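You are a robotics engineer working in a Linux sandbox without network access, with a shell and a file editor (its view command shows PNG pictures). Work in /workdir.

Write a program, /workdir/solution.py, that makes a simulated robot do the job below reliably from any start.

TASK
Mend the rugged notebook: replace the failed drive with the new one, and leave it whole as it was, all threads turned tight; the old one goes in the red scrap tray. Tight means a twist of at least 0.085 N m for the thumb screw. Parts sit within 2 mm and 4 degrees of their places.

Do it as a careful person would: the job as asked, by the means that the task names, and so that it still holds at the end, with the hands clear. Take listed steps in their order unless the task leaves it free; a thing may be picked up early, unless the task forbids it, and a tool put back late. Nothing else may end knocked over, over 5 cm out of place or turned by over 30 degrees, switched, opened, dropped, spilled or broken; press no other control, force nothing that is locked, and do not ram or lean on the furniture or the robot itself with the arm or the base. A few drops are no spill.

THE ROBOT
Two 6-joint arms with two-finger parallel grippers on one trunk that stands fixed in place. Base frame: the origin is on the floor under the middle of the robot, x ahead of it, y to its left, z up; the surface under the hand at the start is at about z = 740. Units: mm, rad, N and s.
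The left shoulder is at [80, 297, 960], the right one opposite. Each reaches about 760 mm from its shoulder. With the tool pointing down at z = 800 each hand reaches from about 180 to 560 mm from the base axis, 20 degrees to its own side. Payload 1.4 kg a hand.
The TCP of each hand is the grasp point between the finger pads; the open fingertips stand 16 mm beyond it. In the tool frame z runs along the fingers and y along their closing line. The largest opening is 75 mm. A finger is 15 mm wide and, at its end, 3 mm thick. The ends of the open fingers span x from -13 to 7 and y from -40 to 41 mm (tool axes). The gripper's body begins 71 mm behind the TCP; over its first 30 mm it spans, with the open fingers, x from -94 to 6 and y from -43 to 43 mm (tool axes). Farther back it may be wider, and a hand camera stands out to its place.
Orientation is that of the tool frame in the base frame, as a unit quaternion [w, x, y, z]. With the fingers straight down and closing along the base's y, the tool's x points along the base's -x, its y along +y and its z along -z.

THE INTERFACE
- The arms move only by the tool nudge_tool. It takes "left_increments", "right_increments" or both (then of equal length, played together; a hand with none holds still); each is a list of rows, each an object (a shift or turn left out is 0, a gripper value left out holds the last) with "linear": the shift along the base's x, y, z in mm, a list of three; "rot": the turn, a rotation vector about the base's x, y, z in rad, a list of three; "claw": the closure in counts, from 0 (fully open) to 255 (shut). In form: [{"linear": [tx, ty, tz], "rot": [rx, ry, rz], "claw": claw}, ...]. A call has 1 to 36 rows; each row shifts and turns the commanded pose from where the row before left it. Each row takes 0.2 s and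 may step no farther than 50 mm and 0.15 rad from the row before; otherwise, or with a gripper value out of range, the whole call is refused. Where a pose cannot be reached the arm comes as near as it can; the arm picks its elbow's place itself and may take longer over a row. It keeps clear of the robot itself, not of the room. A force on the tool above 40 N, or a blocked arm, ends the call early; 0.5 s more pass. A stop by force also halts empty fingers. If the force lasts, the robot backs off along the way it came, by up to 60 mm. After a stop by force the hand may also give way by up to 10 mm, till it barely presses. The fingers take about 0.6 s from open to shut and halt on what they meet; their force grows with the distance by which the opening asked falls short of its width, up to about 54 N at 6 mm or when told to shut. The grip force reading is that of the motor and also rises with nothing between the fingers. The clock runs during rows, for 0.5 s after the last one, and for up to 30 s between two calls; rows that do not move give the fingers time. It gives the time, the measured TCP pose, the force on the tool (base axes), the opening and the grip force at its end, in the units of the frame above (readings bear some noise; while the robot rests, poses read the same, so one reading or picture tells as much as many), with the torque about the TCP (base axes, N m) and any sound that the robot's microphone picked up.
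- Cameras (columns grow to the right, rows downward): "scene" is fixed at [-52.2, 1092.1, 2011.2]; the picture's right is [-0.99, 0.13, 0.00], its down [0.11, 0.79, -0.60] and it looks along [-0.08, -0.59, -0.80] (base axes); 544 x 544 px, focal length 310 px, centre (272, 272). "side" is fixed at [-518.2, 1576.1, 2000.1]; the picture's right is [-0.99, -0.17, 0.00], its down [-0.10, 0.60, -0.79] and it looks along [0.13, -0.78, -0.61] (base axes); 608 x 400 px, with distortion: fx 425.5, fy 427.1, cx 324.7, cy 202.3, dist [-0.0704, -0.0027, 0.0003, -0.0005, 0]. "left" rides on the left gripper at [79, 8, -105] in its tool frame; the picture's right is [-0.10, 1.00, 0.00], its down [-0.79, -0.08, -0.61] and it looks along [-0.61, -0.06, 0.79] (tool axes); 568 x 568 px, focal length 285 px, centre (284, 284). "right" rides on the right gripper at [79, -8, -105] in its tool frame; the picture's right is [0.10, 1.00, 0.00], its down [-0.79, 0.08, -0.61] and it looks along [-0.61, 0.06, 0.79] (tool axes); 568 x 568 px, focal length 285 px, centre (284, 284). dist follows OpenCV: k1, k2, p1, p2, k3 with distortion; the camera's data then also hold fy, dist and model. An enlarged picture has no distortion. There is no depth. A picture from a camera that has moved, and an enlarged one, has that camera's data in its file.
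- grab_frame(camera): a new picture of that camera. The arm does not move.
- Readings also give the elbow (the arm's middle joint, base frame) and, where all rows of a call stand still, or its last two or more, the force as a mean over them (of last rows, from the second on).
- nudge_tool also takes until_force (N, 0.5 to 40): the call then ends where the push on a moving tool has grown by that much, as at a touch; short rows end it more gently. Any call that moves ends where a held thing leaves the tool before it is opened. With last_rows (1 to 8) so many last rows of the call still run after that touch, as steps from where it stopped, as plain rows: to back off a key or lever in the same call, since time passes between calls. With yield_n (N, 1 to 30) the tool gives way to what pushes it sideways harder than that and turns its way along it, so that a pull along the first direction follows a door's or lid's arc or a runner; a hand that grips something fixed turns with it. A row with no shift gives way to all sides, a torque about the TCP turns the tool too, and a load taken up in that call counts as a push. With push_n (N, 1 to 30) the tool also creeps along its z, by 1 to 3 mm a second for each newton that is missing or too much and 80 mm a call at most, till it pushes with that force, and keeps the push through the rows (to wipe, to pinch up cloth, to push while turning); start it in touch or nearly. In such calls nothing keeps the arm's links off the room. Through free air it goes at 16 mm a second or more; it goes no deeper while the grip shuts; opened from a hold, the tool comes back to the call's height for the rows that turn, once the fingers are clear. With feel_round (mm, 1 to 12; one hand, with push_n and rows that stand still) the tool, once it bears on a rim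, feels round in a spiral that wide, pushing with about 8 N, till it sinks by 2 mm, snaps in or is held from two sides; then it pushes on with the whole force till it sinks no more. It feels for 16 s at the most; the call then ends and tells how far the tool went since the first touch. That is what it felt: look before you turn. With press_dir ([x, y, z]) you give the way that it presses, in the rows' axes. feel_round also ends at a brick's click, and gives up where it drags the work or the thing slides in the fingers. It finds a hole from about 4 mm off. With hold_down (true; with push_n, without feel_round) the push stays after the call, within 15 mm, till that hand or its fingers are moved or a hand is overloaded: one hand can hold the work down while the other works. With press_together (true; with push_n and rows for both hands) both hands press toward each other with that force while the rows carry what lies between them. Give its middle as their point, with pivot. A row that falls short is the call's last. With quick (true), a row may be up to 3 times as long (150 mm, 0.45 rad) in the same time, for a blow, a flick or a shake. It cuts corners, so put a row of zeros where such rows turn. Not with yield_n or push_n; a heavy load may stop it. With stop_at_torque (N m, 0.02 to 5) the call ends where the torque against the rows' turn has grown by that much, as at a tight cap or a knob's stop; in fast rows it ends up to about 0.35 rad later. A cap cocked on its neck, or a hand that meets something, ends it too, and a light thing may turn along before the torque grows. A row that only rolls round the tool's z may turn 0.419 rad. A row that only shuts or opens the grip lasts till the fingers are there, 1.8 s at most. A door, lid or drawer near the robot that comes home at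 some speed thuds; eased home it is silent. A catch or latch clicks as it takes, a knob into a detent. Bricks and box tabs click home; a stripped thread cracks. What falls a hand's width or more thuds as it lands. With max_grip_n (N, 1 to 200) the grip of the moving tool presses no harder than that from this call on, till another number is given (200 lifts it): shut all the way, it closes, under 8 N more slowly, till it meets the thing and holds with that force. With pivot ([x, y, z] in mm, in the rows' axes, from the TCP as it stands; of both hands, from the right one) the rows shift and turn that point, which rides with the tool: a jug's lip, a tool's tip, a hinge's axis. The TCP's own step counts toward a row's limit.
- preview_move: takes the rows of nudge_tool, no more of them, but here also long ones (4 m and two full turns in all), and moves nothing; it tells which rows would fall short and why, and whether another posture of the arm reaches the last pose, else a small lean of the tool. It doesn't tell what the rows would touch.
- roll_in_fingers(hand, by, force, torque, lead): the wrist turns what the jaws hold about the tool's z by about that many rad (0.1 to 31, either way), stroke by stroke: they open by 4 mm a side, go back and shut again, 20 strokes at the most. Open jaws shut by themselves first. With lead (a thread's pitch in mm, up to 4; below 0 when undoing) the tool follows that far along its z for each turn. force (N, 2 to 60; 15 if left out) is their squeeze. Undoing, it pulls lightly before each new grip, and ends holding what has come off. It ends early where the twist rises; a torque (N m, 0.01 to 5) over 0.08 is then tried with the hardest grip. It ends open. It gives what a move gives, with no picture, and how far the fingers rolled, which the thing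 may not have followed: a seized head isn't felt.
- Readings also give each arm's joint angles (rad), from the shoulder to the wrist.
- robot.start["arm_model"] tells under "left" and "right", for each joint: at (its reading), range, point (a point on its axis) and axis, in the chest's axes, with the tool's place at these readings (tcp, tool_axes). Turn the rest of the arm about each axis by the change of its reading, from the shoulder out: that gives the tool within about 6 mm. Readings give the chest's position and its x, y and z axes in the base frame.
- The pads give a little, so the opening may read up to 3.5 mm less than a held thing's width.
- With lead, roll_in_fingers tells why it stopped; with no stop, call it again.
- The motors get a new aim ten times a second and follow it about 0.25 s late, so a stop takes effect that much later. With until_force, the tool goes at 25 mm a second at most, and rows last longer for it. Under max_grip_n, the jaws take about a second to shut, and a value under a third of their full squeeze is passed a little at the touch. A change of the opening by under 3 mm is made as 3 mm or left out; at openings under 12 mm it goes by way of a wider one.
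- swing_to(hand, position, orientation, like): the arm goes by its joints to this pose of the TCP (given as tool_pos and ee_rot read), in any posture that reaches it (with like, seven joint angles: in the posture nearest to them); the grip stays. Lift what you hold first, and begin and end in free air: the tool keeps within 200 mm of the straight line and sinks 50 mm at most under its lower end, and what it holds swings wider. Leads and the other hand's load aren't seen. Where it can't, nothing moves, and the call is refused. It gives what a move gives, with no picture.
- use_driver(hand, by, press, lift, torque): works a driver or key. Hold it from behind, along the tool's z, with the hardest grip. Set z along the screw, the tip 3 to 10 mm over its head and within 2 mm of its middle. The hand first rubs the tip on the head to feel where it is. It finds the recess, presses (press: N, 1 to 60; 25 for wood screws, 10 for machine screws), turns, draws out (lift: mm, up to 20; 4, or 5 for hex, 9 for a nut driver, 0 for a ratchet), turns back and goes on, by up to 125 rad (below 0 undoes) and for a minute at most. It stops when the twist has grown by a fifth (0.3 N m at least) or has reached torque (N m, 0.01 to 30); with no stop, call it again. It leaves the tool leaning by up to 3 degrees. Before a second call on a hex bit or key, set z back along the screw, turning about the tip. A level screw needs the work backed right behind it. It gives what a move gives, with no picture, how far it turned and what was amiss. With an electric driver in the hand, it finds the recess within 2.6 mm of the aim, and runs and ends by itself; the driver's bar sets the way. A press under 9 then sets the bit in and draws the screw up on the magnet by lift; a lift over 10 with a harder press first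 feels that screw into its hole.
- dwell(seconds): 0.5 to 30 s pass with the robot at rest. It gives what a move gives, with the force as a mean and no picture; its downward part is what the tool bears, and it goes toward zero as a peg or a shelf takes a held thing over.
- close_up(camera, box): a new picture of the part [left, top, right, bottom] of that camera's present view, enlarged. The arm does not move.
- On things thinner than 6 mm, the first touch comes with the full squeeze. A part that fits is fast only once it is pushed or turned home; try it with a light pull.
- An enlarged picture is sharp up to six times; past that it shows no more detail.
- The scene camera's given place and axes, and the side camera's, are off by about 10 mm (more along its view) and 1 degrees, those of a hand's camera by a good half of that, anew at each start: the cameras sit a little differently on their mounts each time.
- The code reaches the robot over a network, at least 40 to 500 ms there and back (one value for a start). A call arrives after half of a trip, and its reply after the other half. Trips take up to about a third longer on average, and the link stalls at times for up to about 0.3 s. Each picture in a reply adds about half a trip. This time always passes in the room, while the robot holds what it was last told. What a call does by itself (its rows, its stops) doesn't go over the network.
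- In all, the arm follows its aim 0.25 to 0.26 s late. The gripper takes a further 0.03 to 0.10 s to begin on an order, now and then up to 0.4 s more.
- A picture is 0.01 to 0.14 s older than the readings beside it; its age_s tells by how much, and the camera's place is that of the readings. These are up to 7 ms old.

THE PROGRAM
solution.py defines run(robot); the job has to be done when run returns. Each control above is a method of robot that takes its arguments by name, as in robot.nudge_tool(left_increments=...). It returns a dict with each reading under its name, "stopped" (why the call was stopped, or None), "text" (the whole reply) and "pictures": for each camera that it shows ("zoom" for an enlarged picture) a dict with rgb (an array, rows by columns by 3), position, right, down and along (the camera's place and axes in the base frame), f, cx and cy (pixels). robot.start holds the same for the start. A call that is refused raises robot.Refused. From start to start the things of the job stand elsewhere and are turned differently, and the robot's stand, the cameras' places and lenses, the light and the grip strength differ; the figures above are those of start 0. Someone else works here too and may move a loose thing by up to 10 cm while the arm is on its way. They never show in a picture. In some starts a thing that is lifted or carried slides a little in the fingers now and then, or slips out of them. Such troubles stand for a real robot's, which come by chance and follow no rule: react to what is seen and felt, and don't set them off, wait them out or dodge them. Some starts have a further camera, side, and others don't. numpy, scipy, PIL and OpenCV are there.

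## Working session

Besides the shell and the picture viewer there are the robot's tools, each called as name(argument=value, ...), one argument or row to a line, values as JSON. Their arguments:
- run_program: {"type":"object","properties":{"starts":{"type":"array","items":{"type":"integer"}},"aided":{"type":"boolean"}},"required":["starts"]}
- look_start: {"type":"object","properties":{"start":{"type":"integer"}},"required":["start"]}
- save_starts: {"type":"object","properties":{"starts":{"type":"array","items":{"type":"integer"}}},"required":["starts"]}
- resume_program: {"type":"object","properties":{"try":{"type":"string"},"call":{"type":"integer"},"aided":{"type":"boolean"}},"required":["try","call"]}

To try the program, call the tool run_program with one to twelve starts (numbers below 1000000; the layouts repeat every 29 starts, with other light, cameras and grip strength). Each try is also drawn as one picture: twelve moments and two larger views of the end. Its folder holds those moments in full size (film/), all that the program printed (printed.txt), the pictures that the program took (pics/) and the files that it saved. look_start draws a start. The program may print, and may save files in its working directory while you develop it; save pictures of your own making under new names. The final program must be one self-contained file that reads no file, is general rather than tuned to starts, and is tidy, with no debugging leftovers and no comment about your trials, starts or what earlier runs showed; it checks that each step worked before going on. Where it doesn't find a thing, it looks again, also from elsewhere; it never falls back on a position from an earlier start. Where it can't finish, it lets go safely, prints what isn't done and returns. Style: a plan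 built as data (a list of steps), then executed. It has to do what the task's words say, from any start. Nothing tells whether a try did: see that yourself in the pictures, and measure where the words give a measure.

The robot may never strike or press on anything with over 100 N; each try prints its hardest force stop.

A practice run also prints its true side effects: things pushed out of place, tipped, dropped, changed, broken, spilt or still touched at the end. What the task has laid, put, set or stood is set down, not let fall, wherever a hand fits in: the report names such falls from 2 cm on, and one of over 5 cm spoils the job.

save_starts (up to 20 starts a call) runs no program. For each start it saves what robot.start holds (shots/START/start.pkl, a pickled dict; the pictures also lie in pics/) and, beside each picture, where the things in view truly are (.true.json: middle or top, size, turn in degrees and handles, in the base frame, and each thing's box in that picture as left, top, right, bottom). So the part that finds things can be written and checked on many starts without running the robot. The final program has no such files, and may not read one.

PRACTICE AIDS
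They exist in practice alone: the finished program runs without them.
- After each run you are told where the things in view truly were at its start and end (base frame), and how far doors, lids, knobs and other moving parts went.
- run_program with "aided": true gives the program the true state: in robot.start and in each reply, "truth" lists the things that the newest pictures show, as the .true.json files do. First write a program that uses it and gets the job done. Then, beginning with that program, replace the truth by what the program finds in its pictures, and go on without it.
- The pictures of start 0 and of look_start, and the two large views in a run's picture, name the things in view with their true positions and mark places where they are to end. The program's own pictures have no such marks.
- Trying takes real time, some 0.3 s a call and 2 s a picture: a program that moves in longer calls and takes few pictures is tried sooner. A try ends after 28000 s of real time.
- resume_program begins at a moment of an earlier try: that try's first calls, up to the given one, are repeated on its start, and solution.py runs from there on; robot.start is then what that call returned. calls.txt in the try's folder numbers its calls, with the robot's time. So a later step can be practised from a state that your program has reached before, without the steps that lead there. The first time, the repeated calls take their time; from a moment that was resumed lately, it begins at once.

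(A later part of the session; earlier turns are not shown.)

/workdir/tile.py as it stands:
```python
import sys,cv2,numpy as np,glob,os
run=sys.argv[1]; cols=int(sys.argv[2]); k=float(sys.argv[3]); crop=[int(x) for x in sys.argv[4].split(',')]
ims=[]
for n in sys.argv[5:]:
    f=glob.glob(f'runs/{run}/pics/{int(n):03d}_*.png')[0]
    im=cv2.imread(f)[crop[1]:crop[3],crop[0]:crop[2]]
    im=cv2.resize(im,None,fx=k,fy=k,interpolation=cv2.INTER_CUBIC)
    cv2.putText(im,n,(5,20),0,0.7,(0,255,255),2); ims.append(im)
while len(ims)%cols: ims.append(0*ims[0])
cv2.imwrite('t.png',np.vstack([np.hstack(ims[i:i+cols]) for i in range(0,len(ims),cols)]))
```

```bash
cd /workdir && cat src/hand.py
```

```text
# ---------------------------------------------------------------- an arm with soft joints, and where its tool truly is

JOINTS = [0, 1, 3, 4, 5, 6]
STIFFNESS = np.array([80e3, 80e3, 80e3, 10e3, 10e3, 10e3])      # N mm a rad
FRICTION = np.array([5.5, 13, 11, 7, 5, 7]) * 1e-3              # rad by which a joint trails its aim
TREMOR = np.repeat([0.7, 0.0025], 3)                            # by how much the tool lands elsewhere each time
BACKLASH = np.array([2.9, 0.4, 0.4, 0.4, 1.0, 1.0]) * 1e-3      # rad by which a link trails its motor
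COARSE = np.array([True, True, True, False, False, False])      # joints that can't make fine steps
# The error of the readings: of each joint, of the tool's mount, and a field that varies smoothly with the posture.
WAVES = np.random.default_rng(1).normal(size=(16, 6)) / [1.5, 0.5, 0.6, 1, 2, 3]
ERROR_SPREAD = np.r_[np.full(6, 0.02), 3, 3, 3, 0.03, 0.03, 0.05, 5, 5, 5, 0.03, 0.03, 0.02,
                     np.tile(np.repeat([0.75, 0.0018], 3), 32)]
ERROR_DRIFT = np.r_[0.0015, np.full(5, 0.0005), np.repeat([0.25, 0.0012], 3), np.zeros(len(ERROR_SPREAD) - 12)]
OPEN = 75.0
STRETCHED = 0.58            # with less than this at the elbow, the arm is too near to straight to be steered well
TRUNK = 186.0, 862.0        # the hand has to stay so far ahead, or else so high, to be clear of the robot's body
HULL = np.array([*product((6, -94), (43, -43), (-71, -101)), *product((66, 92), (20, -20), (-92, -118))])
FINGERS = np.array([(x, y, z) for x, z in ((6, 0), (-55, -35), (-68, -47), (-81, -59)) for y in (48, -48)])


class Trouble(Exception):
    """A step can't be done."""


def require(fact, complaint):
    if not fact:
        raise Trouble(complaint)


class Hand:
    """One arm. Its poses are the true ones, which an error model, fed by the pictures, gets from the readings."""

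    def __init__(self, robot, name):
        start, model = robot.start, robot.start["arm_model"][name]
        chest = np.array(start["chest position"])
        self.robot, self.name, self.side = robot, name, 1 if name == "left" else -1
        self.zero, self.limits = np.array(model["at"])[JOINTS], np.array(model["range"])[JOINTS]
        self.limits = np.clip(self.limits + [0.03, -0.03], [[-9], [-9], [0.48], [-9], [-9], [-9]], 9)
        self.points, axes = np.array(model["point"])[JOINTS] + chest, np.array(model["axis"])[JOINTS]
        self.axes = axes / norm(axes, axis=1, keepdims=True)
        self.home = pose(model["tcp"] + chest, Rotation.from_matrix(np.array(model["tool_axes"]).T).as_rotvec())
        self.error, self.wander = 0 * ERROR_SPREAD, ERROR_SPREAD ** 2
        self.friction, self.weight = FRICTION, 0.0
        self.lag_doubt = np.diag(np.r_[8 * TREMOR, 0.3 * FRICTION, 0] ** 2)     # of aim, friction and weight
        self.play, self.other, self.heard = np.zeros(6), None, ""
        self.motors = np.array(start[name + "_joint angles"])[JOINTS]
        self.read(start)
        self.aim = self.read_pose
        self.mount = inv(self.read_pose) @ camera_pose(start["pictures"][name])

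    # -- kinematics

    def nominal(self, q):
        """The tool's pose at these joint angles by the arm's model, and how it changes with them."""
        T, axes, points = np.eye(4), np.empty((6, 3)), np.empty((6, 3))
        for k, angle in enumerate(q - self.zero):
            axes[k], points[k] = T[:3, :3] @ self.axes[k], apply(T, self.points[k])
            joint = pose(turn=self.axes[k] * angle)
            joint[:3, 3] = self.points[k] - joint[:3, :3] @ self.points[k]
            T = T @ joint
        T = T @ self.home
        return T, np.r_[np.cross(axes, T[:3, 3] - points).T, axes.T]

    def true(self, q):
        T, J = self.nominal(q + self.error[:6])
        return stepped(moved(T, waves(q) @ self.error[12:].reshape(-1, 6)), self.error[6:12]), J

    @property
    def links(self):
        return self.motors + self.play

    @property
    def pose(self):
        return self.true(self.links)[0]

    def bearing(self, T):
        return np.arctan2(*(T[1::-1, 3] - self.points[0, 1::-1]))

    def solve(self, T, q=None):
        """The joint angles that come nearest to pose T, and by how much (mm) they miss it."""
        if q is None:
            bearing = self.bearing(T)
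            roll = (np.arctan2(-T[0, 1], T[1, 1]) - bearing + np.pi) % (2 * np.pi) - np.pi
            q = np.array([-bearing, 0.6, 1.5, 0.6, np.pi / 2, roll])
        weights = np.array([1, 1, 1, 200, 200, 200])
        for _ in range(40):
            now, J = self.true(q)
            miss, J = gap(T, now) * weights, J * weights[:, None]
            free = np.ones(6, bool)
            for _ in range(2):
                step = np.linalg.solve((J * free).T @ (J * free) + 25 * np.eye(6), (J * free).T @ miss)
                free &= np.clip(q + step, *self.limits.T) != q
            before, q = q, np.clip(q + step * min(1, 0.3 / (np.abs(step).max() + 1e-12)), *self.limits.T)
            if np.abs(q - before).max() < 3e-5:
                break
        return q, norm(miss)

    def sway(self):
        """How the tool's pose, in its own axes, follows the error."""
        T, J = self.true(self.links)
        back = np.kron(np.eye(2), T[:3, :3].T)
        return np.hstack([back @ J, np.eye(6), np.kron(waves(self.links), back)])

    # -- moving

    def read(self, reply):
        w, x, y, z = reply[self.name + "_ee_rot"]
        self.read_pose = pose(reply[self.name + "_tool_pos"], Rotation.from_quat([x, y, z, w]).as_rotvec())
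        q = np.array(reply[self.name + "_joint angles"])[JOINTS]
        T, J = self.nominal(q)
        q = q + J[:3].T @ np.linalg.solve(J[:3] @ J[:3].T + 1e4 * np.eye(3), gap(self.read_pose, T)[:3])
        travel = q - self.motors
        self.motors, self.play = q, np.clip(self.play - travel, -BACKLASH, BACKLASH)
        self.wander = self.wander + ERROR_DRIFT ** 2 * min(0.05 + 2 * np.abs(travel).max(), 1)
        spread = FRICTION ** 2 * min(np.abs(travel[:3]).max(), 1)
        drift = np.diag((0.3 + 0.5 * np.abs(travel).max()) * TREMOR) ** 2 + 0.03 * J * spread @ J.T
        self.lag_doubt[:12, :12] += block_diag(drift, np.diag(0.005 * spread))
        self.opening = reply[self.name + "_opening"]
        self.force = np.array(reply.get(self.name + "_mean force", reply[self.name + "_contact_force"]))
        self.torque = np.array(reply[self.name + "_torque"])

    def send(self, rows, **options):
        """Plays rows; tells how many have run, for one that falls a little short is the last."""
        for first in range(0, len(rows), 36):
            reply = self.robot.nudge_tool(**{self.name + "_increments": rows[first:first + 36]}, **options)
            self.read(reply)
            self.heard += reply.get("heard", "")
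            short = re.search(r"\(row (\d+):.*short by ([\d.]+) mm and ([\d.]+) rad", reply["text"])
            count, distance, angle = map(float, short.groups()) if short else (36, 0, 0)
            for row in rows[first:first + int(count)]:
                self.aim = moved(self.aim, row.get("linear", []) + row.get("rot", []))
            if reply["stopped"]:
                self.halt(reply)
                self.other.halt(reply)
                raise Trouble(reply["stopped"])
            if short:
                self.halt(reply, gap(self.aim, self.read_pose)[:3] * (distance == 0))
                require(distance < 5 and angle < 0.11, f"the {self.name} hand has fallen short")
                return first + int(count)
        return len(rows)

    def halt(self, reply, lead=()):
        """After a call that has ended early, the arm aims at about where it is, but for a lead that it has kept."""
        self.read(reply)
        self.aim = moved(self.read_pose, lead)
        self.lag_doubt[:6, :6] += np.diag(10 * TREMOR) ** 2

    def drive(self, path, pushes=None, opening=None, still=0, stride=48, **options):
        """Sets the jaws, then plays joint angles, one set a row, led by what friction and the downward pushes take."""
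        rows = [] if opening is None else [{"claw": int(np.clip(255 * (1 - opening / OPEN), 0, 255))}] * 2
        forces = np.broadcast_to(0 if pushes is None else pushes, len(path))
        starts, aim, way, last, turned = [], self.aim, np.zeros(6), self.links, self.links
        for q, force in zip(path, forces):
            moving = np.abs(q - last) > 1e-3
            turned = np.where(moving & (way * (q - last) < 0), last, turned)
            way, last = np.where(moving, np.sign(q - last), way), np.where(moving, q, last)
            motors = q + np.where(way, way * BACKLASH, -self.play)
            lead = way * self.friction - (force - self.weight) * self.nominal(q)[1][2] / STIFFNESS
            step = gap(self.nominal(motors + lead)[0], aim)
            count = int(max(norm(step[:3]), 331 * norm(step[3:])) / stride / (3 if options.get("quick") else 1)) + 1
            starts, aim = starts + [len(rows)], moved(aim, step)
            rows += [{"linear": list(step[:3] / count), "rot": list(step[3:] / count)}] * count
        done = np.searchsorted(starts, self.send(rows + [{"linear": [0, 0, 0]}] * still, **options))
        if done < len(path):
            return self.drive(path[done:], None if pushes is None else forces[done:], still=still, **options)
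        self.play = np.clip(turned - self.motors, -BACKLASH, BACKLASH)
        if pushes is None and way.any():
            self.adapt(motors - self.motors, way)

    def adapt(self, shortfall, way):
        """Learns from a move through free air where the arm aims, and how friction and weight make it trail that."""
        J, moving = self.nominal(self.motors)[1], way != 0
        slopes, shortfall = np.c_[-inv(J), np.diag(way), J[2] / STIFFNESS][moving], shortfall[moving]
        spread = slopes @ self.lag_doubt @ slopes.T + slopes[:, :6] * TREMOR ** 2 @ slopes[:, :6].T
        spread += np.diag(0.15 * FRICTION[moving]) ** 2
        SHORT.append((Spy.n, self.name, shortfall @ inv(spread) @ shortfall, way, J[:, moving] @ shortfall, self.friction, self.weight))
        if shortfall @ inv(spread) @ shortfall > 80:
            note("blocked", shortfall * 1e3)
            self.lag_doubt[:6, :6] += np.diag(8 * TREMOR) ** 2
            return
        gain = self.lag_doubt @ slopes.T @ inv(spread)
        step, self.lag_doubt = gain @ shortfall, self.lag_doubt - gain @ spread @ gain.T
        self.aim, self.weight = moved(self.aim, step[:6]), self.weight + step[12]
        self.friction = np.clip(self.friction + step[6:12], 0.5 * FRICTION, 2 * FRICTION)

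    def track(self, poses):
        path = [self.links]
        for T in poses:
            path.append(self.solve(T, path[-1])[0])
        return path[1:]

    def line(self, T, speed, start=None):
        """Joint angles along the straight way to pose T, at about this speed (mm a second)."""
        start = self.pose if start is None else start
        step = gap(T, start)
        count = int(np.ceil(max(norm(step[:3]), 250 * norm(step[3:])) / (0.2 * speed))) + 1
        return self.track(moved(start, step * share) for share in eased(count))

    def travel(self, *poses, speed=120, opening=None):
        """Goes through free air from pose to pose: straight with the TCP, and turning the way that the wrist can."""
        path = [self.links]
        for T in poses:
            begin, (end, miss) = path[-1], self.solve(T)
            require(miss < 25, f"the {self.name} hand doesn't reach that far")
            start, goal = self.true(begin)[0][:3, 3], T[:3, 3]
            for share in eased(int(max(norm(goal - start), 200 * np.abs(end - begin).max()) / (0.2 * speed)) + 3):
                q = begin + share * (end - begin)
                between = self.true(q)[0]
                between[:3, 3] = start + share * (goal - start)
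                q = self.solve(between, q)[0]
                path.append(self.solve(moved(between, [max(self.intrusion(q), 0)]), q)[0])
        self.drive(path[1:], opening=opening, still=2)

    def settle(self, T, within=0.7, span=30.0, point=(0, 0, 0), way=(0, 0, 1), tries=8):
        """Corrects in free air till a point of the tool, and a thing of this span round it, are in line with pose T."""
        across = np.eye(3) - 0.75 * np.outer(way, way) / np.dot(way, way)
        weights = block_diag(across, 0.15 * span + 10, 0.15 * span + 10, span)
        for attempt in range(tries + 1):
            now, J = self.true(self.links)
            miss = weights @ gap(T @ pose(point), now @ pose(point))
            if norm(miss) < within or attempt == tries:
                return norm(miss)
            J[:3] += np.cross(J[3:].T, now[:3, :3] @ point).T
            J = weights @ J
            step = np.linalg.solve(J.T @ J + np.diag(np.where(COARSE, 1e9, 400)), J.T @ miss)
            if norm(miss - J @ step) > 0.7 * within:
                step = np.linalg.solve(J.T @ J + 400 * np.eye(6), J.T @ miss)
            self.drive([np.clip(self.links + step, *self.limits.T)], still=2)

    def arrive(self, T, within):
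        """Makes up for it where the last move has ended short of pose T."""
        for _ in range(2):
            if norm(gap(T, self.pose)[:3]) > within:
                note("   short", gap(self.pose, T)[:3], self.force)
                self.drive(self.line(T, 40), still=2)

    def sweep(self, point):
        """How a point of the tool moves for each rad of the shoulder."""
        T, J = self.true(self.links)
        return J[:3, 1] + np.cross(J[3:, 1], T[:3, :3] @ point)

    def dip(self, depth, point):
        """Lowers a point of the tool by the shoulder alone, so that the other joints add no error to its course."""
        turn = -depth / self.sweep(point)[2] * np.eye(6)[1]
        self.drive([self.links + share * turn for share in eased(4)], 0, still=2)

    def press(self, T, force, speed=20, opening=None, start=0):
        """Goes straight to pose T, where it is to meet something, and bears down on that: from one force to another."""
        path = self.line(T, speed, max(self.pose, raised(T, 2), key=lambda begin: begin[2, 3]))
        forces = np.linspace(start, force, int(abs(force - start) / 3) + 2)[1:]
        self.drive(path + path[-1:] * len(forces), [start] * len(path) + list(forces), opening, still=2)

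    def expect_load(self, doubt):
        """Forgets the weight that the hand has borne, and allows for one of about so many N."""
        self.weight, self.lag_doubt = 0.0, block_diag(self.lag_doubt[:12, :12], doubt ** 2)

    def jaws(self, opening, grip=200):
        """Sets the jaws, after easing the strain out of the joints, which would else slip on as the jaws move."""
        self.drive([self.links], 0, stride=4)
        self.drive([], opening=opening, still=1, max_grip_n=grip)

    def intrusion(self, q):
        """By how many mm the hand, at these joint angles, is too near to the robot's body."""
        x, _, z = apply(self.nominal(q)[0], np.r_[HULL, FINGERS]).T
        return (TRUNK[0] - x - np.clip(4 * (z - TRUNK[1]), 0, 45)).max()

    def ease(self, T, above=0):
        """What the arm has to spare at pose T and so much above it: rad of the elbow, or as much room from the body."""
        q, miss = self.solve(T)
        if miss > 0.3 or q[2] < STRETCHED:
            return 0
        high, miss = self.solve(raised(T, above), q)
        return max(min(q[2] - STRETCHED, -self.intrusion(q) / 40, -self.intrusion(high) / 40), 0) * (miss < 4.5)


def waves(q):
    return np.r_[1, np.cos(WAVES @ q), np.sin(WAVES @ q)]


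def camera_pose(picture):
    axes = np.array([picture["right"], picture["down"], picture["along"]]).T
    return pose(picture["position"], Rotation.from_matrix(axes).as_rotvec())
```

```bash
cd /workdir && python tile.py 049_start62 4 0.75 0,0,568,480 81 85 87 89 92 103 109 116; sed -n 55,85p runs/049_start62/calls.txt | tr '\n' ';'
```

```text
55 148.1 s nudge_tool;56 149.2 s nudge_tool;57 150.8 s nudge_tool;58 152.6 s nudge_tool;59 155.4 s nudge_tool;60 158.3 s nudge_tool;61 158.5 s grab_frame;62 168.0 s nudge_tool;63 171.0 s nudge_tool;64 171.3 s grab_frame;65 173.8 s nudge_tool;66 174.0 s grab_frame;67 176.4 s nudge_tool;68 176.7 s grab_frame;69 180.8 s nudge_tool;70 181.1 s grab_frame;71 184.6 s nudge_tool;72 184.9 s grab_frame;73 186.8 s nudge_tool;74 188.1 s nudge_tool;75 188.4 s grab_frame;76 192.1 s nudge_tool;77 193.8 s nudge_tool;78 195.2 s nudge_tool;79 196.8 s nudge_tool;80 197.1 s grab_frame;81 200.6 s nudge_tool;82 204.5 s nudge_tool;83 204.8 s grab_frame;84 207.2 s nudge_tool;85 207.5 s grab_frame;
```

View /workdir/t.png

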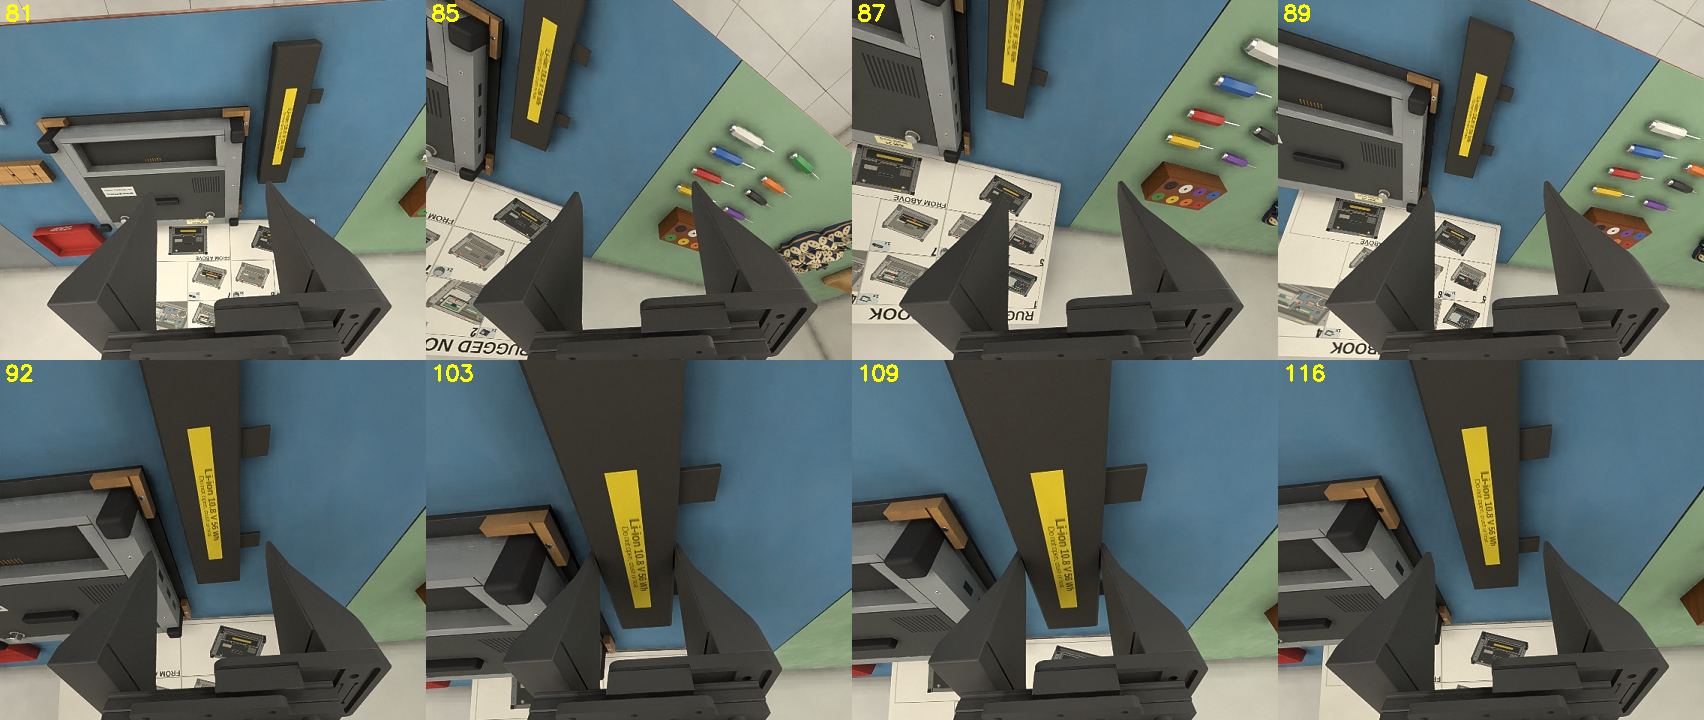

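```bash
cd /workdir && python tile.py 049_start80 4 5 245,205,330,295 521 533 542 544 551 553 557 562; sed -n 478,506p runs/049_start80/calls.txt | tr '\n' ';'; cat plants.py; grep -n "screw" src/model.tpl
```

```text
478 1291.5 s nudge_tool;479 1292.8 s nudge_tool;480 1294.2 s nudge_tool;481 1295.6 s nudge_tool;482 1297.1 s nudge_tool;483 1298.4 s nudge_tool;484 1300.4 s nudge_tool;485 1302.4 s nudge_tool;486 1302.6 s grab_frame;487 1305.7 s nudge_tool;488 1305.9 s grab_frame;489 1308.2 s nudge_tool;490 1309.6 s nudge_tool;491 1311.0 s nudge_tool;492 1312.4 s nudge_tool;493 1314.3 s nudge_tool;494 1316.5 s nudge_tool;495 1316.7 s grab_frame;496 1319.2 s nudge_tool;497 1319.5 s grab_frame;498 1321.5 s nudge_tool;499 1323.5 s nudge_tool;500 1325.4 s nudge_tool;501 1325.6 s grab_frame;502 1328.2 s nudge_tool;503 1329.7 s nudge_tool;504 1331.5 s nudge_tool;505 1334.2 s nudge_tool;506 1334.7 s grab_frame;import sys,re,glob
for d in sorted(sum((glob.glob(f'/workdir/runs/{a}_*') for a in sys.argv[1:]),[])):
    try: t=open(d+'/notes.txt').read()
    except: continue
    out=[]
    for seg in re.split(r'\] route ',t)[1:]:
        h=seg.split('\n')[0]
        if 'screw' not in h: continue
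        seg=re.split(r'\] stroke|####',seg)[0]
        o=[[float(x) for x in re.findall(r'-?\d+\.\d*',m)] for m in re.findall(r'offset \[(.*?)\]',seg)]
        ih=re.findall(r'in hand \[(.*?)\]',seg)
        if len(o)>=3 and ('notebook' in h)==('B' not in __import__('os').environ): out.append(f"{h[0]} ih{float(ih[0].split()[0]):+.1f} h{o[0][2]:+.1f} "+''.join(f'({a[0]:.1f},{a[1]:.1f})' for a in o[1:-1]))
    if out: print(d[-11:],' | '.join(out))grep: src/model.tpl: No such file or directory
```

View /workdir/t.png

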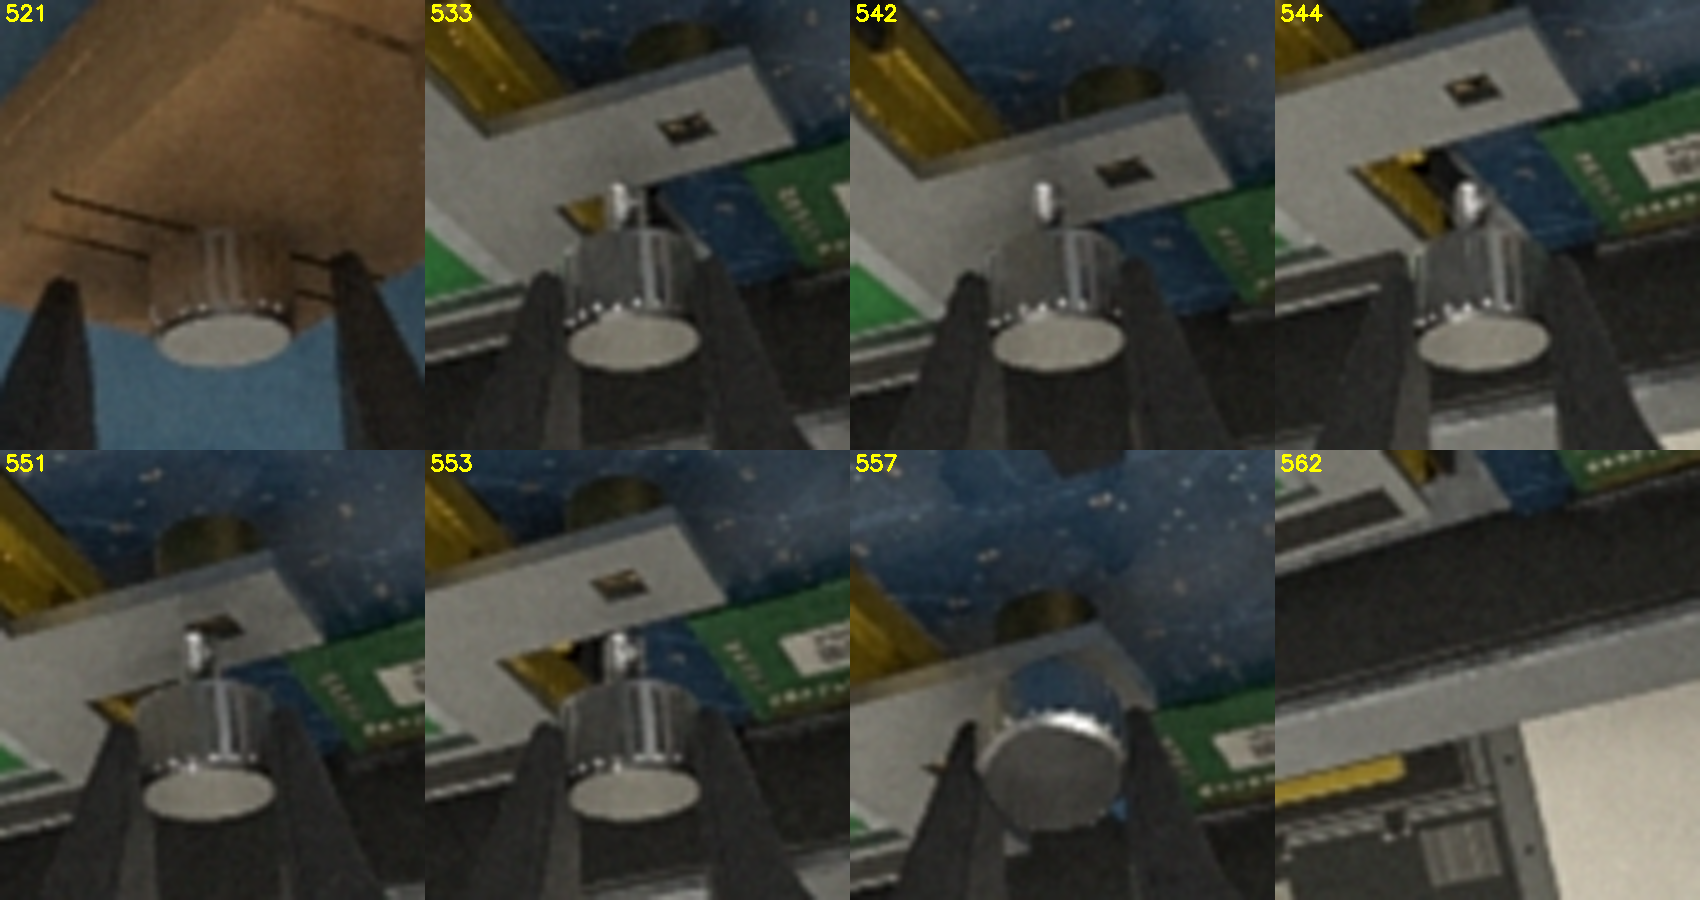

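```bash
cd /workdir && cat build.py; cat src/spy.py 2>/dev/null | head -120; ls src; grep -n -i "screw" src/model.py | head; for r in runs/047_* runs/050_*; do echo $r $(grep -a "route .* screw" $r/notes.txt | awk '{print $7}'); done; python plants.py 047 050
```

```text
# build.py [try mark] : src + devhead + e.py -> solution.py (dev); e.py defines main(job)
import sys,pickle,base64,zlib,os
SRC=['head','model0','geom','model','hand','vision','world','job']
def source(): return '\n\n'.join(open(f'/workdir/src/{f}.py').read() for f in SRC if os.path.exists(f'/workdir/src/{f}.py'))
if __name__=='__main__':
    s=source()+'\n\n'+open('/workdir/devhead.py').read()+open('/workdir/ehead.py').read()+open('/workdir/e.py').read(); state='None'
    if len(sys.argv)>2:
        d=pickle.load(open(f'/workdir/runs/{sys.argv[1]}/log.pkl','rb'))['marks'][sys.argv[2]]; print('resume at call',d['n'])
        state=repr(base64.b64encode(zlib.compress(pickle.dumps(d))))
    s+=f'''
STATE={state}
def run(robot):
    robot=Spy(robot)
    job=load(robot,pickle.loads(zlib.decompress(base64.b64decode(STATE)))) if STATE else Job(robot)
    try: main(job)
    except Exception:
        import traceback; print(traceback.format_exc())
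    mark(job,'end'); flush()
'''
    compile(s,'solution.py','exec'); open('/workdir/solution.py','w').write(s)
doc.txt
geom.py
hand.py
head.py
job.py
main.txt
model.py
vision.py
world.py
10:HOLES = {"left screw": -40, "right screw": 0, "inner screw": 40}      # where along the block each screw waits
88:         "old drive": placed(26, -60, 21), "new drive": placed(26, -60, 21), "inner screw": placed(26, 8, 21 + 12.2),
89:         "left screw": placed(76, 88, 43 + 3.6), "right screw": placed(76, -88, 43 + 3.6)}
runs/047_start104 0.55 0.55 0.45 0.45 0.55 0.55
runs/047_start31 0.45 0.65 0.72 0.72 0.45 0.65
runs/047_start33 0.65 0.55 0.45 0.45 0.65 0.55
runs/047_start39 0.25 0.35 0.45
runs/047_start43 0.45 0.35 0.25 0.25 0.45 0.35
runs/047_start45 0.72 0.65 0.55 0.55 0.72 0.65
runs/047_start47 0.55 0.45 0.35 0.35 0.55 0.45
runs/047_start49 0.80 0.72 0.55 0.55 0.80 0.72
runs/047_start53 0.72 0.65 0.55 0.55 0.72 0.65
runs/047_start54 0.80 0.72 0.55
runs/047_start57 0.55 0.65 0.72 0.72 0.55 0.65
runs/047_start70 0.72 0.65 0.55 0.55 0.72 0.65
runs/050_start58 0.55 0.55 0.45 0.45 0.65 0.55
runs/050_start62 0.65 0.55 0.45 0.45 0.65 0.65
runs/050_start80 0.55 0.35 0.25 0.25 0.55 0.35
47_start104 i ih-0.0 h-0.6 (2.2,0.7)(0.9,0.0) | l ih+0.4 h-0.5 (1.8,0.4)(3.6,0.2)(3.3,0.0)(2.4,0.2)(-1.0,-0.4) | r ih+0.3 h-1.1 (-1.2,0.3)
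047_start31 i ih-0.4 h-0.5 (0.4,0.1) | l ih-0.9 h-0.3 (0.2,0.1) | r ih-0.8 h-0.6 (-0.1,0.1)
047_start33 i ih+1.1 h-0.1 (2.4,0.1)(-0.2,0.1) | l ih+1.9 h-0.4 (-0.7,0.5) | r ih+1.0 h-1.0 (1.7,0.4)(0.5,-0.1)
047_start43 i ih+0.5 h-0.3 (0.3,0.1) | l ih-0.4 h-0.6 (-0.6,-0.3) | r ih-0.5 h-0.9 (-0.7,0.2)
047_start45 i ih+1.7 h-0.4 (0.1,0.1) | l ih+1.5 h-0.4 (-0.2,0.7) | r ih+0.0 h-0.6 (-0.8,-0.2)
047_start47 i ih+2.4 h-0.5 (0.3,0.0) | l ih+0.8 h-0.2 (-0.1,-0.2) | r ih-1.0 h-0.0 (-1.0,0.0)
047_start49 i ih+0.2 h-0.6 (-2.3,-0.8) | l ih-0.3 h-0.9 (-0.1,0.1) | r ih+1.2 h-0.7 (0.7,0.6)
047_start53 i ih-0.2 h-0.6 (0.9,0.4) | l ih+0.1 h-0.8 (-0.2,0.8) | r ih-1.2 h-1.6 (-0.3,0.7)
047_start57 i ih-1.2 h-0.6 (0.4,0.2) | l ih-2.4 h-0.9 (-1.4,-0.7) | r ih+1.5 h-1.2 (-0.1,-0.1)
047_start70 i ih-1.4 h-0.6 (-0.2,-0.0) | l ih-0.3 h-0.8 (0.3,0.1) | r ih-1.1 h-0.1 (-0.7,-0.3)
050_start58 i ih+0.1 h-0.2 (0.2,-0.0) | l ih+1.1 h-0.7 (-0.4,0.5) | r ih-0.8 h-0.4 (2.6,-0.2)(1.0,0.0)
050_start62 i ih+1.1 h-0.3 (0.4,0.1) | l ih+5.8 h-0.7 (-0.4,0.3) | r ih-1.5 h-0.2 (-1.0,0.6)
050_start80 i ih+0.8 h-0.2 (-0.4,0.1) | l ih-1.3 h-0.0 (4.2,0.1)(0.2,-0.4) | r ih+0.2 h-0.3 (2.8,0.1)(2.0,-0.1)(1.9,0.2)(0.2,0.1)(2.1,-0.7)(1.3,-0.0)(0.1,0.2)
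```

```bash
cd /workdir; cat devhead.py ehead.py e.py; cat dev.py; sed -n 28,100p src/model.py | grep -n -i -B1 -A3 "SCREW\|caddy" | cut -c1-170
```

```text
import pickle, base64, zlib, time
np.set_printoptions(precision=2, suppress=True, linewidth=220)
def _f(a):
    if isinstance(a, dict): return ' '.join(f'{getattr(k,"name",k)}:{_f(v)}' for k, v in a.items())
    if isinstance(a, (float, np.floating)): return f'{a:.2f}'
    return str(a)
class Spy:
    n = 0
    log = []
    def __init__(s, robot): s._r = robot; s.start = robot.start; s.Refused = robot.Refused
    def __getattr__(s, k):
        def call(**kw):
            r = getattr(s._r, k)(**kw); Spy.n += 1
            Spy.log.append((Spy.n, k, kw, {a: b for a, b in r.items() if a != 'pictures'}))
            if r.get('stopped'): note('STOP', r['stopped'][:150])
            extra = [a for a in r if 'sound' in a or 'out of reach' in a or 'heard' in a]
            if extra: note('EXTRA', {a: r[a] for a in extra})
            return r
        return call
import builtins
NOTES = []
def note(*a): NOTES.append(' '.join([f'[{Spy.n}]', *map(_f, a)]))
def print(*a, **k): NOTES.append(' '.join(map(str, a))); builtins.print(*[str(x)[-120:] for x in a], **k)
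def dump(job, small=False):
    job.age(); doubt=job.doubt; k=len(ERROR_SPREAD)
    if small:
        M=block_diag(job.left.sway(), job.right.sway(), np.eye(job.size-2*k)); doubt=M@doubt@M.T
    hs = [{k: v for k, v in h.__dict__.items() if k not in ('robot', 'other')} for h in job.hands]
    ps = {n: {**{k: v for k, v in p.__dict__.items() if k not in ('boxes', 'rows', 'hand', 'slot', 'base', 'body', 'corners', 'origin', 'goal')}, 'sites': [x and (x.base.name, x.at) for x in (p.origin, p.goal)], 'base': p.base and p.base.name, 'hand': p.hand and p.hand.name, 'slot': p.slot} for n, p in job.parts.items()}
    return pickle.loads(pickle.dumps(dict(n=Spy.n, hands=hs, parts=ps, doubt=doubt, small=small, memo=getattr(job, 'memo', None))))
def load(robot, d, cls=None):
    job = object.__new__(cls or Job); job.robot = robot; job.hands = []; k=len(ERROR_SPREAD); old=len(d['hands'][0]['error'])==15
    for h in d['hands']:
        H = object.__new__(Hand); H.__dict__.update(pickle.loads(pickle.dumps(h))); H.robot = robot; job.hands.append(H)
    job.slots = {hand: slice(k * i, k * i + k) for i, hand in enumerate(job.hands)}
    job.parts = {name: Part(name, boxes, slice(2*k + 6 * i, 2*k + 6 + 6 * i)) for i, (name, boxes) in enumerate(SHAPES.items())}
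    job.size = 2*k + 6 * len(SHAPES); E=np.eye(k,6,-6) if d.get('small') else np.eye(k)[:,[12,13,14,*range(12)]] if old else np.eye(k)
    M = block_diag(E,E,np.eye(job.size-2*k)); job.doubt = M @ d['doubt'] @ M.T
    if old:
        for H in job.hands: H.error=E@H.error; H.wander=E@H.wander+np.r_[np.zeros(15),ERROR_SPREAD[15:]**2]
    for n, p in d['parts'].items():
        P = job.parts[n]
        P.__dict__.update({k: v for k, v in p.items() if k not in ('hand', 'slot', 'base', 'sites')}); P.origin, P.goal = [x and Site(job.parts[x[0]], x[1]) for x in p.get('sites', [None, None])]; P.base = job.parts.get(p.get('base')); P.hand = {None: None, 'left': job.hands[0], 'right': job.hands[1]}[p['hand']]
    job.left, job.right = job.hands; job.left.other, job.right.other = job.right, job.left; job.bench, job.notebook = job.parts['bench'], job.parts['notebook']
    job.memo = d.get('memo'); Spy.n = d['n']
    return job
MARKS = {}
SHORT = []
VIEWS = {}
def mark(job, name): MARKS[name] = d = dump(job); d['doubt'] = d['doubt'] if name.isdigit() or 'trouble' in name else None; note('== mark', name)
_view = World.view
def _spied_view(self, hand):
    v = _view(self, hand); VIEWS[Spy.n] = (hand.name, dump(self, True)); return v
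World.view = _spied_view
def flush(): open('notes.txt','w').write('\n'.join(NOTES)+'\n'); pickle.dump(dict(log=Spy.log, marks=MARKS, views=VIEWS, short=SHORT), open('log.pkl', 'wb'))
DEG=np.array([1,1,1,57.3,57.3,57.3])
def last(): return Spy.log[-1][3]
def truths(*names):
    for l in Spy.log[::-1]:
        if l[1]=='grab_frame':
            return [(t['name'],t['centre'],t['yaw'],t['tilt']) for t in l[3].get('truth',[]) if 'centre' in t and any(n in t['name'] for n in names or ('screw',)) and 'block' not in t['name'] and 'driver' not in t['name']]
def step(job,k,text,action,*args):
    t=time.process_time(); ok=job.attempt(action,*args); note('#### done' if ok else '#### FAILED',k,text,'cpu',time.process_time()-t,'time',[l[3]['time_s'] for l in Spy.log if 'time_s' in l[3]][-1],truths('drive','caddy','cover','battery','thumb screw')); mark(job,str(k))
    assert ok
def steps(job,first,stop=99):
    for k,(text,action,*args) in list(enumerate(PLAN))[first:stop]: step(job,k,text,action,*args)
def main(job):
    steps(job,0); step(job,'fin','finish',Job.finish)
import glob,json,os,sys
from PIL import Image
import build
exec(build.source()); exec(open('/workdir/devhead.py').read()); print=builtins.print
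def loadpic(fn):
    c=json.load(open(fn[:-4]+'.json')); c['rgb']=np.array(Image.open(fn).convert('RGB')); return c
def runlog(run): return pickle.load(open(f'/workdir/runs/{run}/log.pkl','rb'))
def save(im,fn='/tmp/a.png'): Image.fromarray(np.ascontiguousarray(im)).save(fn)
def picfile(run,n,log):
    ns=[l[0] for l in log['log'] if l[1] in('grab_frame','close_up')]
    fs=[f for f in sorted(glob.glob(f'/workdir/runs/{run}/pics/*.png'),key=lambda f:int(os.path.basename(f).split('_')[0])) if not os.path.basename(f).startswith('000')]
    return fs[len(fs)-len(ns)+ns.index(n)]
def getview(run,n,log=None):
    log=log or runlog(run); h,d=log['views'][n]; job=load(None,d); hand=job.hands[h=='right']
    v=View(loadpic(picfile(run,n,log)))
    for piece in gripper(hand.opening): v.hide(apply(inv(hand.mount),piece),int(5*v.f/285))
    return job,hand,v
def bright(rgb): return np.clip(255*(np.clip(rgb,0,255)/255)**0.7,0,255).astype(np.uint8)
def overlay(job,hand,view,k=2,sets=None):
    im=cv2.resize(bright(view.rgb),None,fx=k,fy=k,interpolation=cv2.INTER_CUBIC)
    im[cv2.resize(view.hidden,None,fx=k,fy=k)>0,2]//=2
    sets=sets if sets is not None else [(e,inv(hand.mount)@job.relative(p,hand)[0]) for p,e in job.outline(hand,view).items()]
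    for e,T in sets:
        for p,m in zip(e.project(T)[1],e.misses(T,2)[0]):
            col=(255,0,0) if not np.isfinite(m) else (0,255,0) if abs(m)<.6 else (255,200,0)
            cv2.circle(im,tuple(np.round(((p+.5)*k-.5)*16).astype(int)),16,col,-1,cv2.LINE_AA,4)
    return im[::-1,::-1]
def ortho(view,T,z,x0,x1,y0,y1,k=4):
    X,Y=np.meshgrid(np.arange(x1,x0,-1/k),np.arange(y1,y0,-1/k),indexing='ij')
    P=apply(T,np.dstack([X,Y,np.full_like(X,z)])); px=view.pixels(P).astype(np.float32)
    return cv2.remap(bright(view.rgb),px[...,0],px[...,1],cv2.INTER_CUBIC)
def gridded(im,x0,x1,y0,y1,k,grid=10):
    im=im.copy()
    for x in range(int(np.ceil(x0/grid))*grid,x1,grid):
        r=int(round((x1-x)*k)); cv2.putText(im,str(x),(0,r+4),0,.35,(255,0,255))
        for y in range(int(np.ceil(y0/grid))*grid,y1,grid):
            c=int(round((y1-y)*k)); cv2.drawMarker(im,(c,r),(255,0,255),cv2.MARKER_CROSS,4,1)
    for y in range(int(np.ceil(y0/grid))*grid,y1,grid):
        if k*grid>=35 or y%(2*grid)==0: cv2.putText(im,str(y),(int((y1-y)*k)-10,10),0,.35,(255,0,255))
    return im
DEG=np.array([1,1,1,57.3,57.3,57.3])
47-        *(box((26, 46), (s * 36.1, s * 53.9), (18.3, 22), DARK) for s in SIDES)],
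48:    "caddy": [
49-        *(box((s * 26.8, s * 38.5), (-49.1, 49.1), (11, 12.2), ALLOY) for s in SIDES),
50-        *(box(26.8, y, (11, 12.2), ALLOY) for y in ((-49.1, -29.8), (37.9, 49.1))),
51-        *(box((s * 36.5, s * 38.5), 37.5, (0, 11), ALLOY, SOFT) for s in SIDES),
--
59-}.items()}
60:SEATS = {"cover": placed(26, 0, 43), "battery": placed(-72.1, 0, 28), "caddy": placed(26, -60, 21),
61:         "old drive": placed(26, -60, 21), "new drive": placed(26, -60, 21), "inner screw": placed(26, 8, 21 + 12.2),
62:         "left screw": placed(76, 88, 43 + 3.6), "right screw": placed(76, -88, 43 + 3.6)}
63-
64-
65-def gripper(opening):
```

```bash
cd /workdir && grep -a -n "route right screw" runs/050_start80/notes.txt; awk '/route right screw.*notebook/{f=1} f{print} /stroke/{if(f)exit}' runs/050_start80/notes.txt | grep -a -v "look" | cut -c1-150 | head -60
```

```text
165:[215] route right screw left 12.80 0.35 0.47 block [ 0.  0. 16.] -0.84
534:[686] route right screw left 12.80 0.35 0.48 notebook [ 76.  -88.   50.8] -0.45
[686] route right screw left 12.80 0.35 0.48 notebook [ 76.  -88.   50.8] -0.45
[688]   loosened notebook:1.00 old drive:0.99 tray:0.81 block:0.67 right screw:1.00
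[690]   align 0.68 [-0.12  0.21 -2.51 -0.41  0.04 -0.12]
[691]   at grip [-0.54  0.11 -0.95  0.36  0.06  0.08] [-1.82  1.73  1.89]
[694]   shut 12.50 [-0.09 -0.48  0.16  0.48  0.17  0.07]
[694]   in hand [0.19 0.   0.07]
[704]   align 0.45 [-0.38  0.11  0.63 -0.17 -0.47  0.18]
[705]   align 0.39 [-0.36  0.08  0.54 -0.21 -0.47  0.15]
[708]   offset [ 2.04  0.19 -0.33  0.1  -0.35  0.36] -0.28
[714]   align 0.31 [-0.02  0.26  0.08  0.08  0.35 -0.42]
[717]   offset [ 2.81  0.14  3.73  0.06 -0.54 -0.16] 3.81
[723]   align 0.42 [-0.44  0.08 -1.44  0.14  0.3  -0.04]
[726]   offset [ 2.04 -0.07  4.92  0.01 -0.36  0.1 ] 4.96
[730]   align 0.22 [-0.33  0.16 -0.33 -0.13 -0.14  0.02]
[733]   offset [ 1.92  0.23  4.71  0.07 -0.43 -0.01] 4.77
[735]   align 0.28 [ 0.18 -0.2  -0.17 -0.    0.19  0.01]
[738]   offset [ 0.17  0.12  4.6   0.   -0.15 -0.05] 4.62
[748]   align 0.70 [-0.38  0.22  0.98 -0.23 -0.15 -0.03]
[751]   offset [ 2.07 -0.72  4.57  0.01 -0.63 -0.07] 4.65
[756]   align 0.47 [-0.08  0.33 -0.46  0.5  -0.19  0.08]
[757]   align 0.37 [-0.33  0.22 -0.5   0.5  -0.19  0.03]
[760]   offset [ 1.27 -0.02  4.41  0.09 -0.27  0.04] 4.45
[770]   align 0.72 [ 0.26 -0.21 -0.87 -0.36 -0.2  -0.02]
[773]   offset [ 0.11  0.18  0.73 -0.16 -0.23  0.22] 0.78
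[778]   loosened notebook:0.61 cover:0.96 old drive:0.99 tray:0.95 block:0.96 right screw:1.00
[778]   offset [-0.77 -0.36  0.02  0.   -0.    0.16] 0.02
[778] stroke 0.25 0.95 -1.85
```

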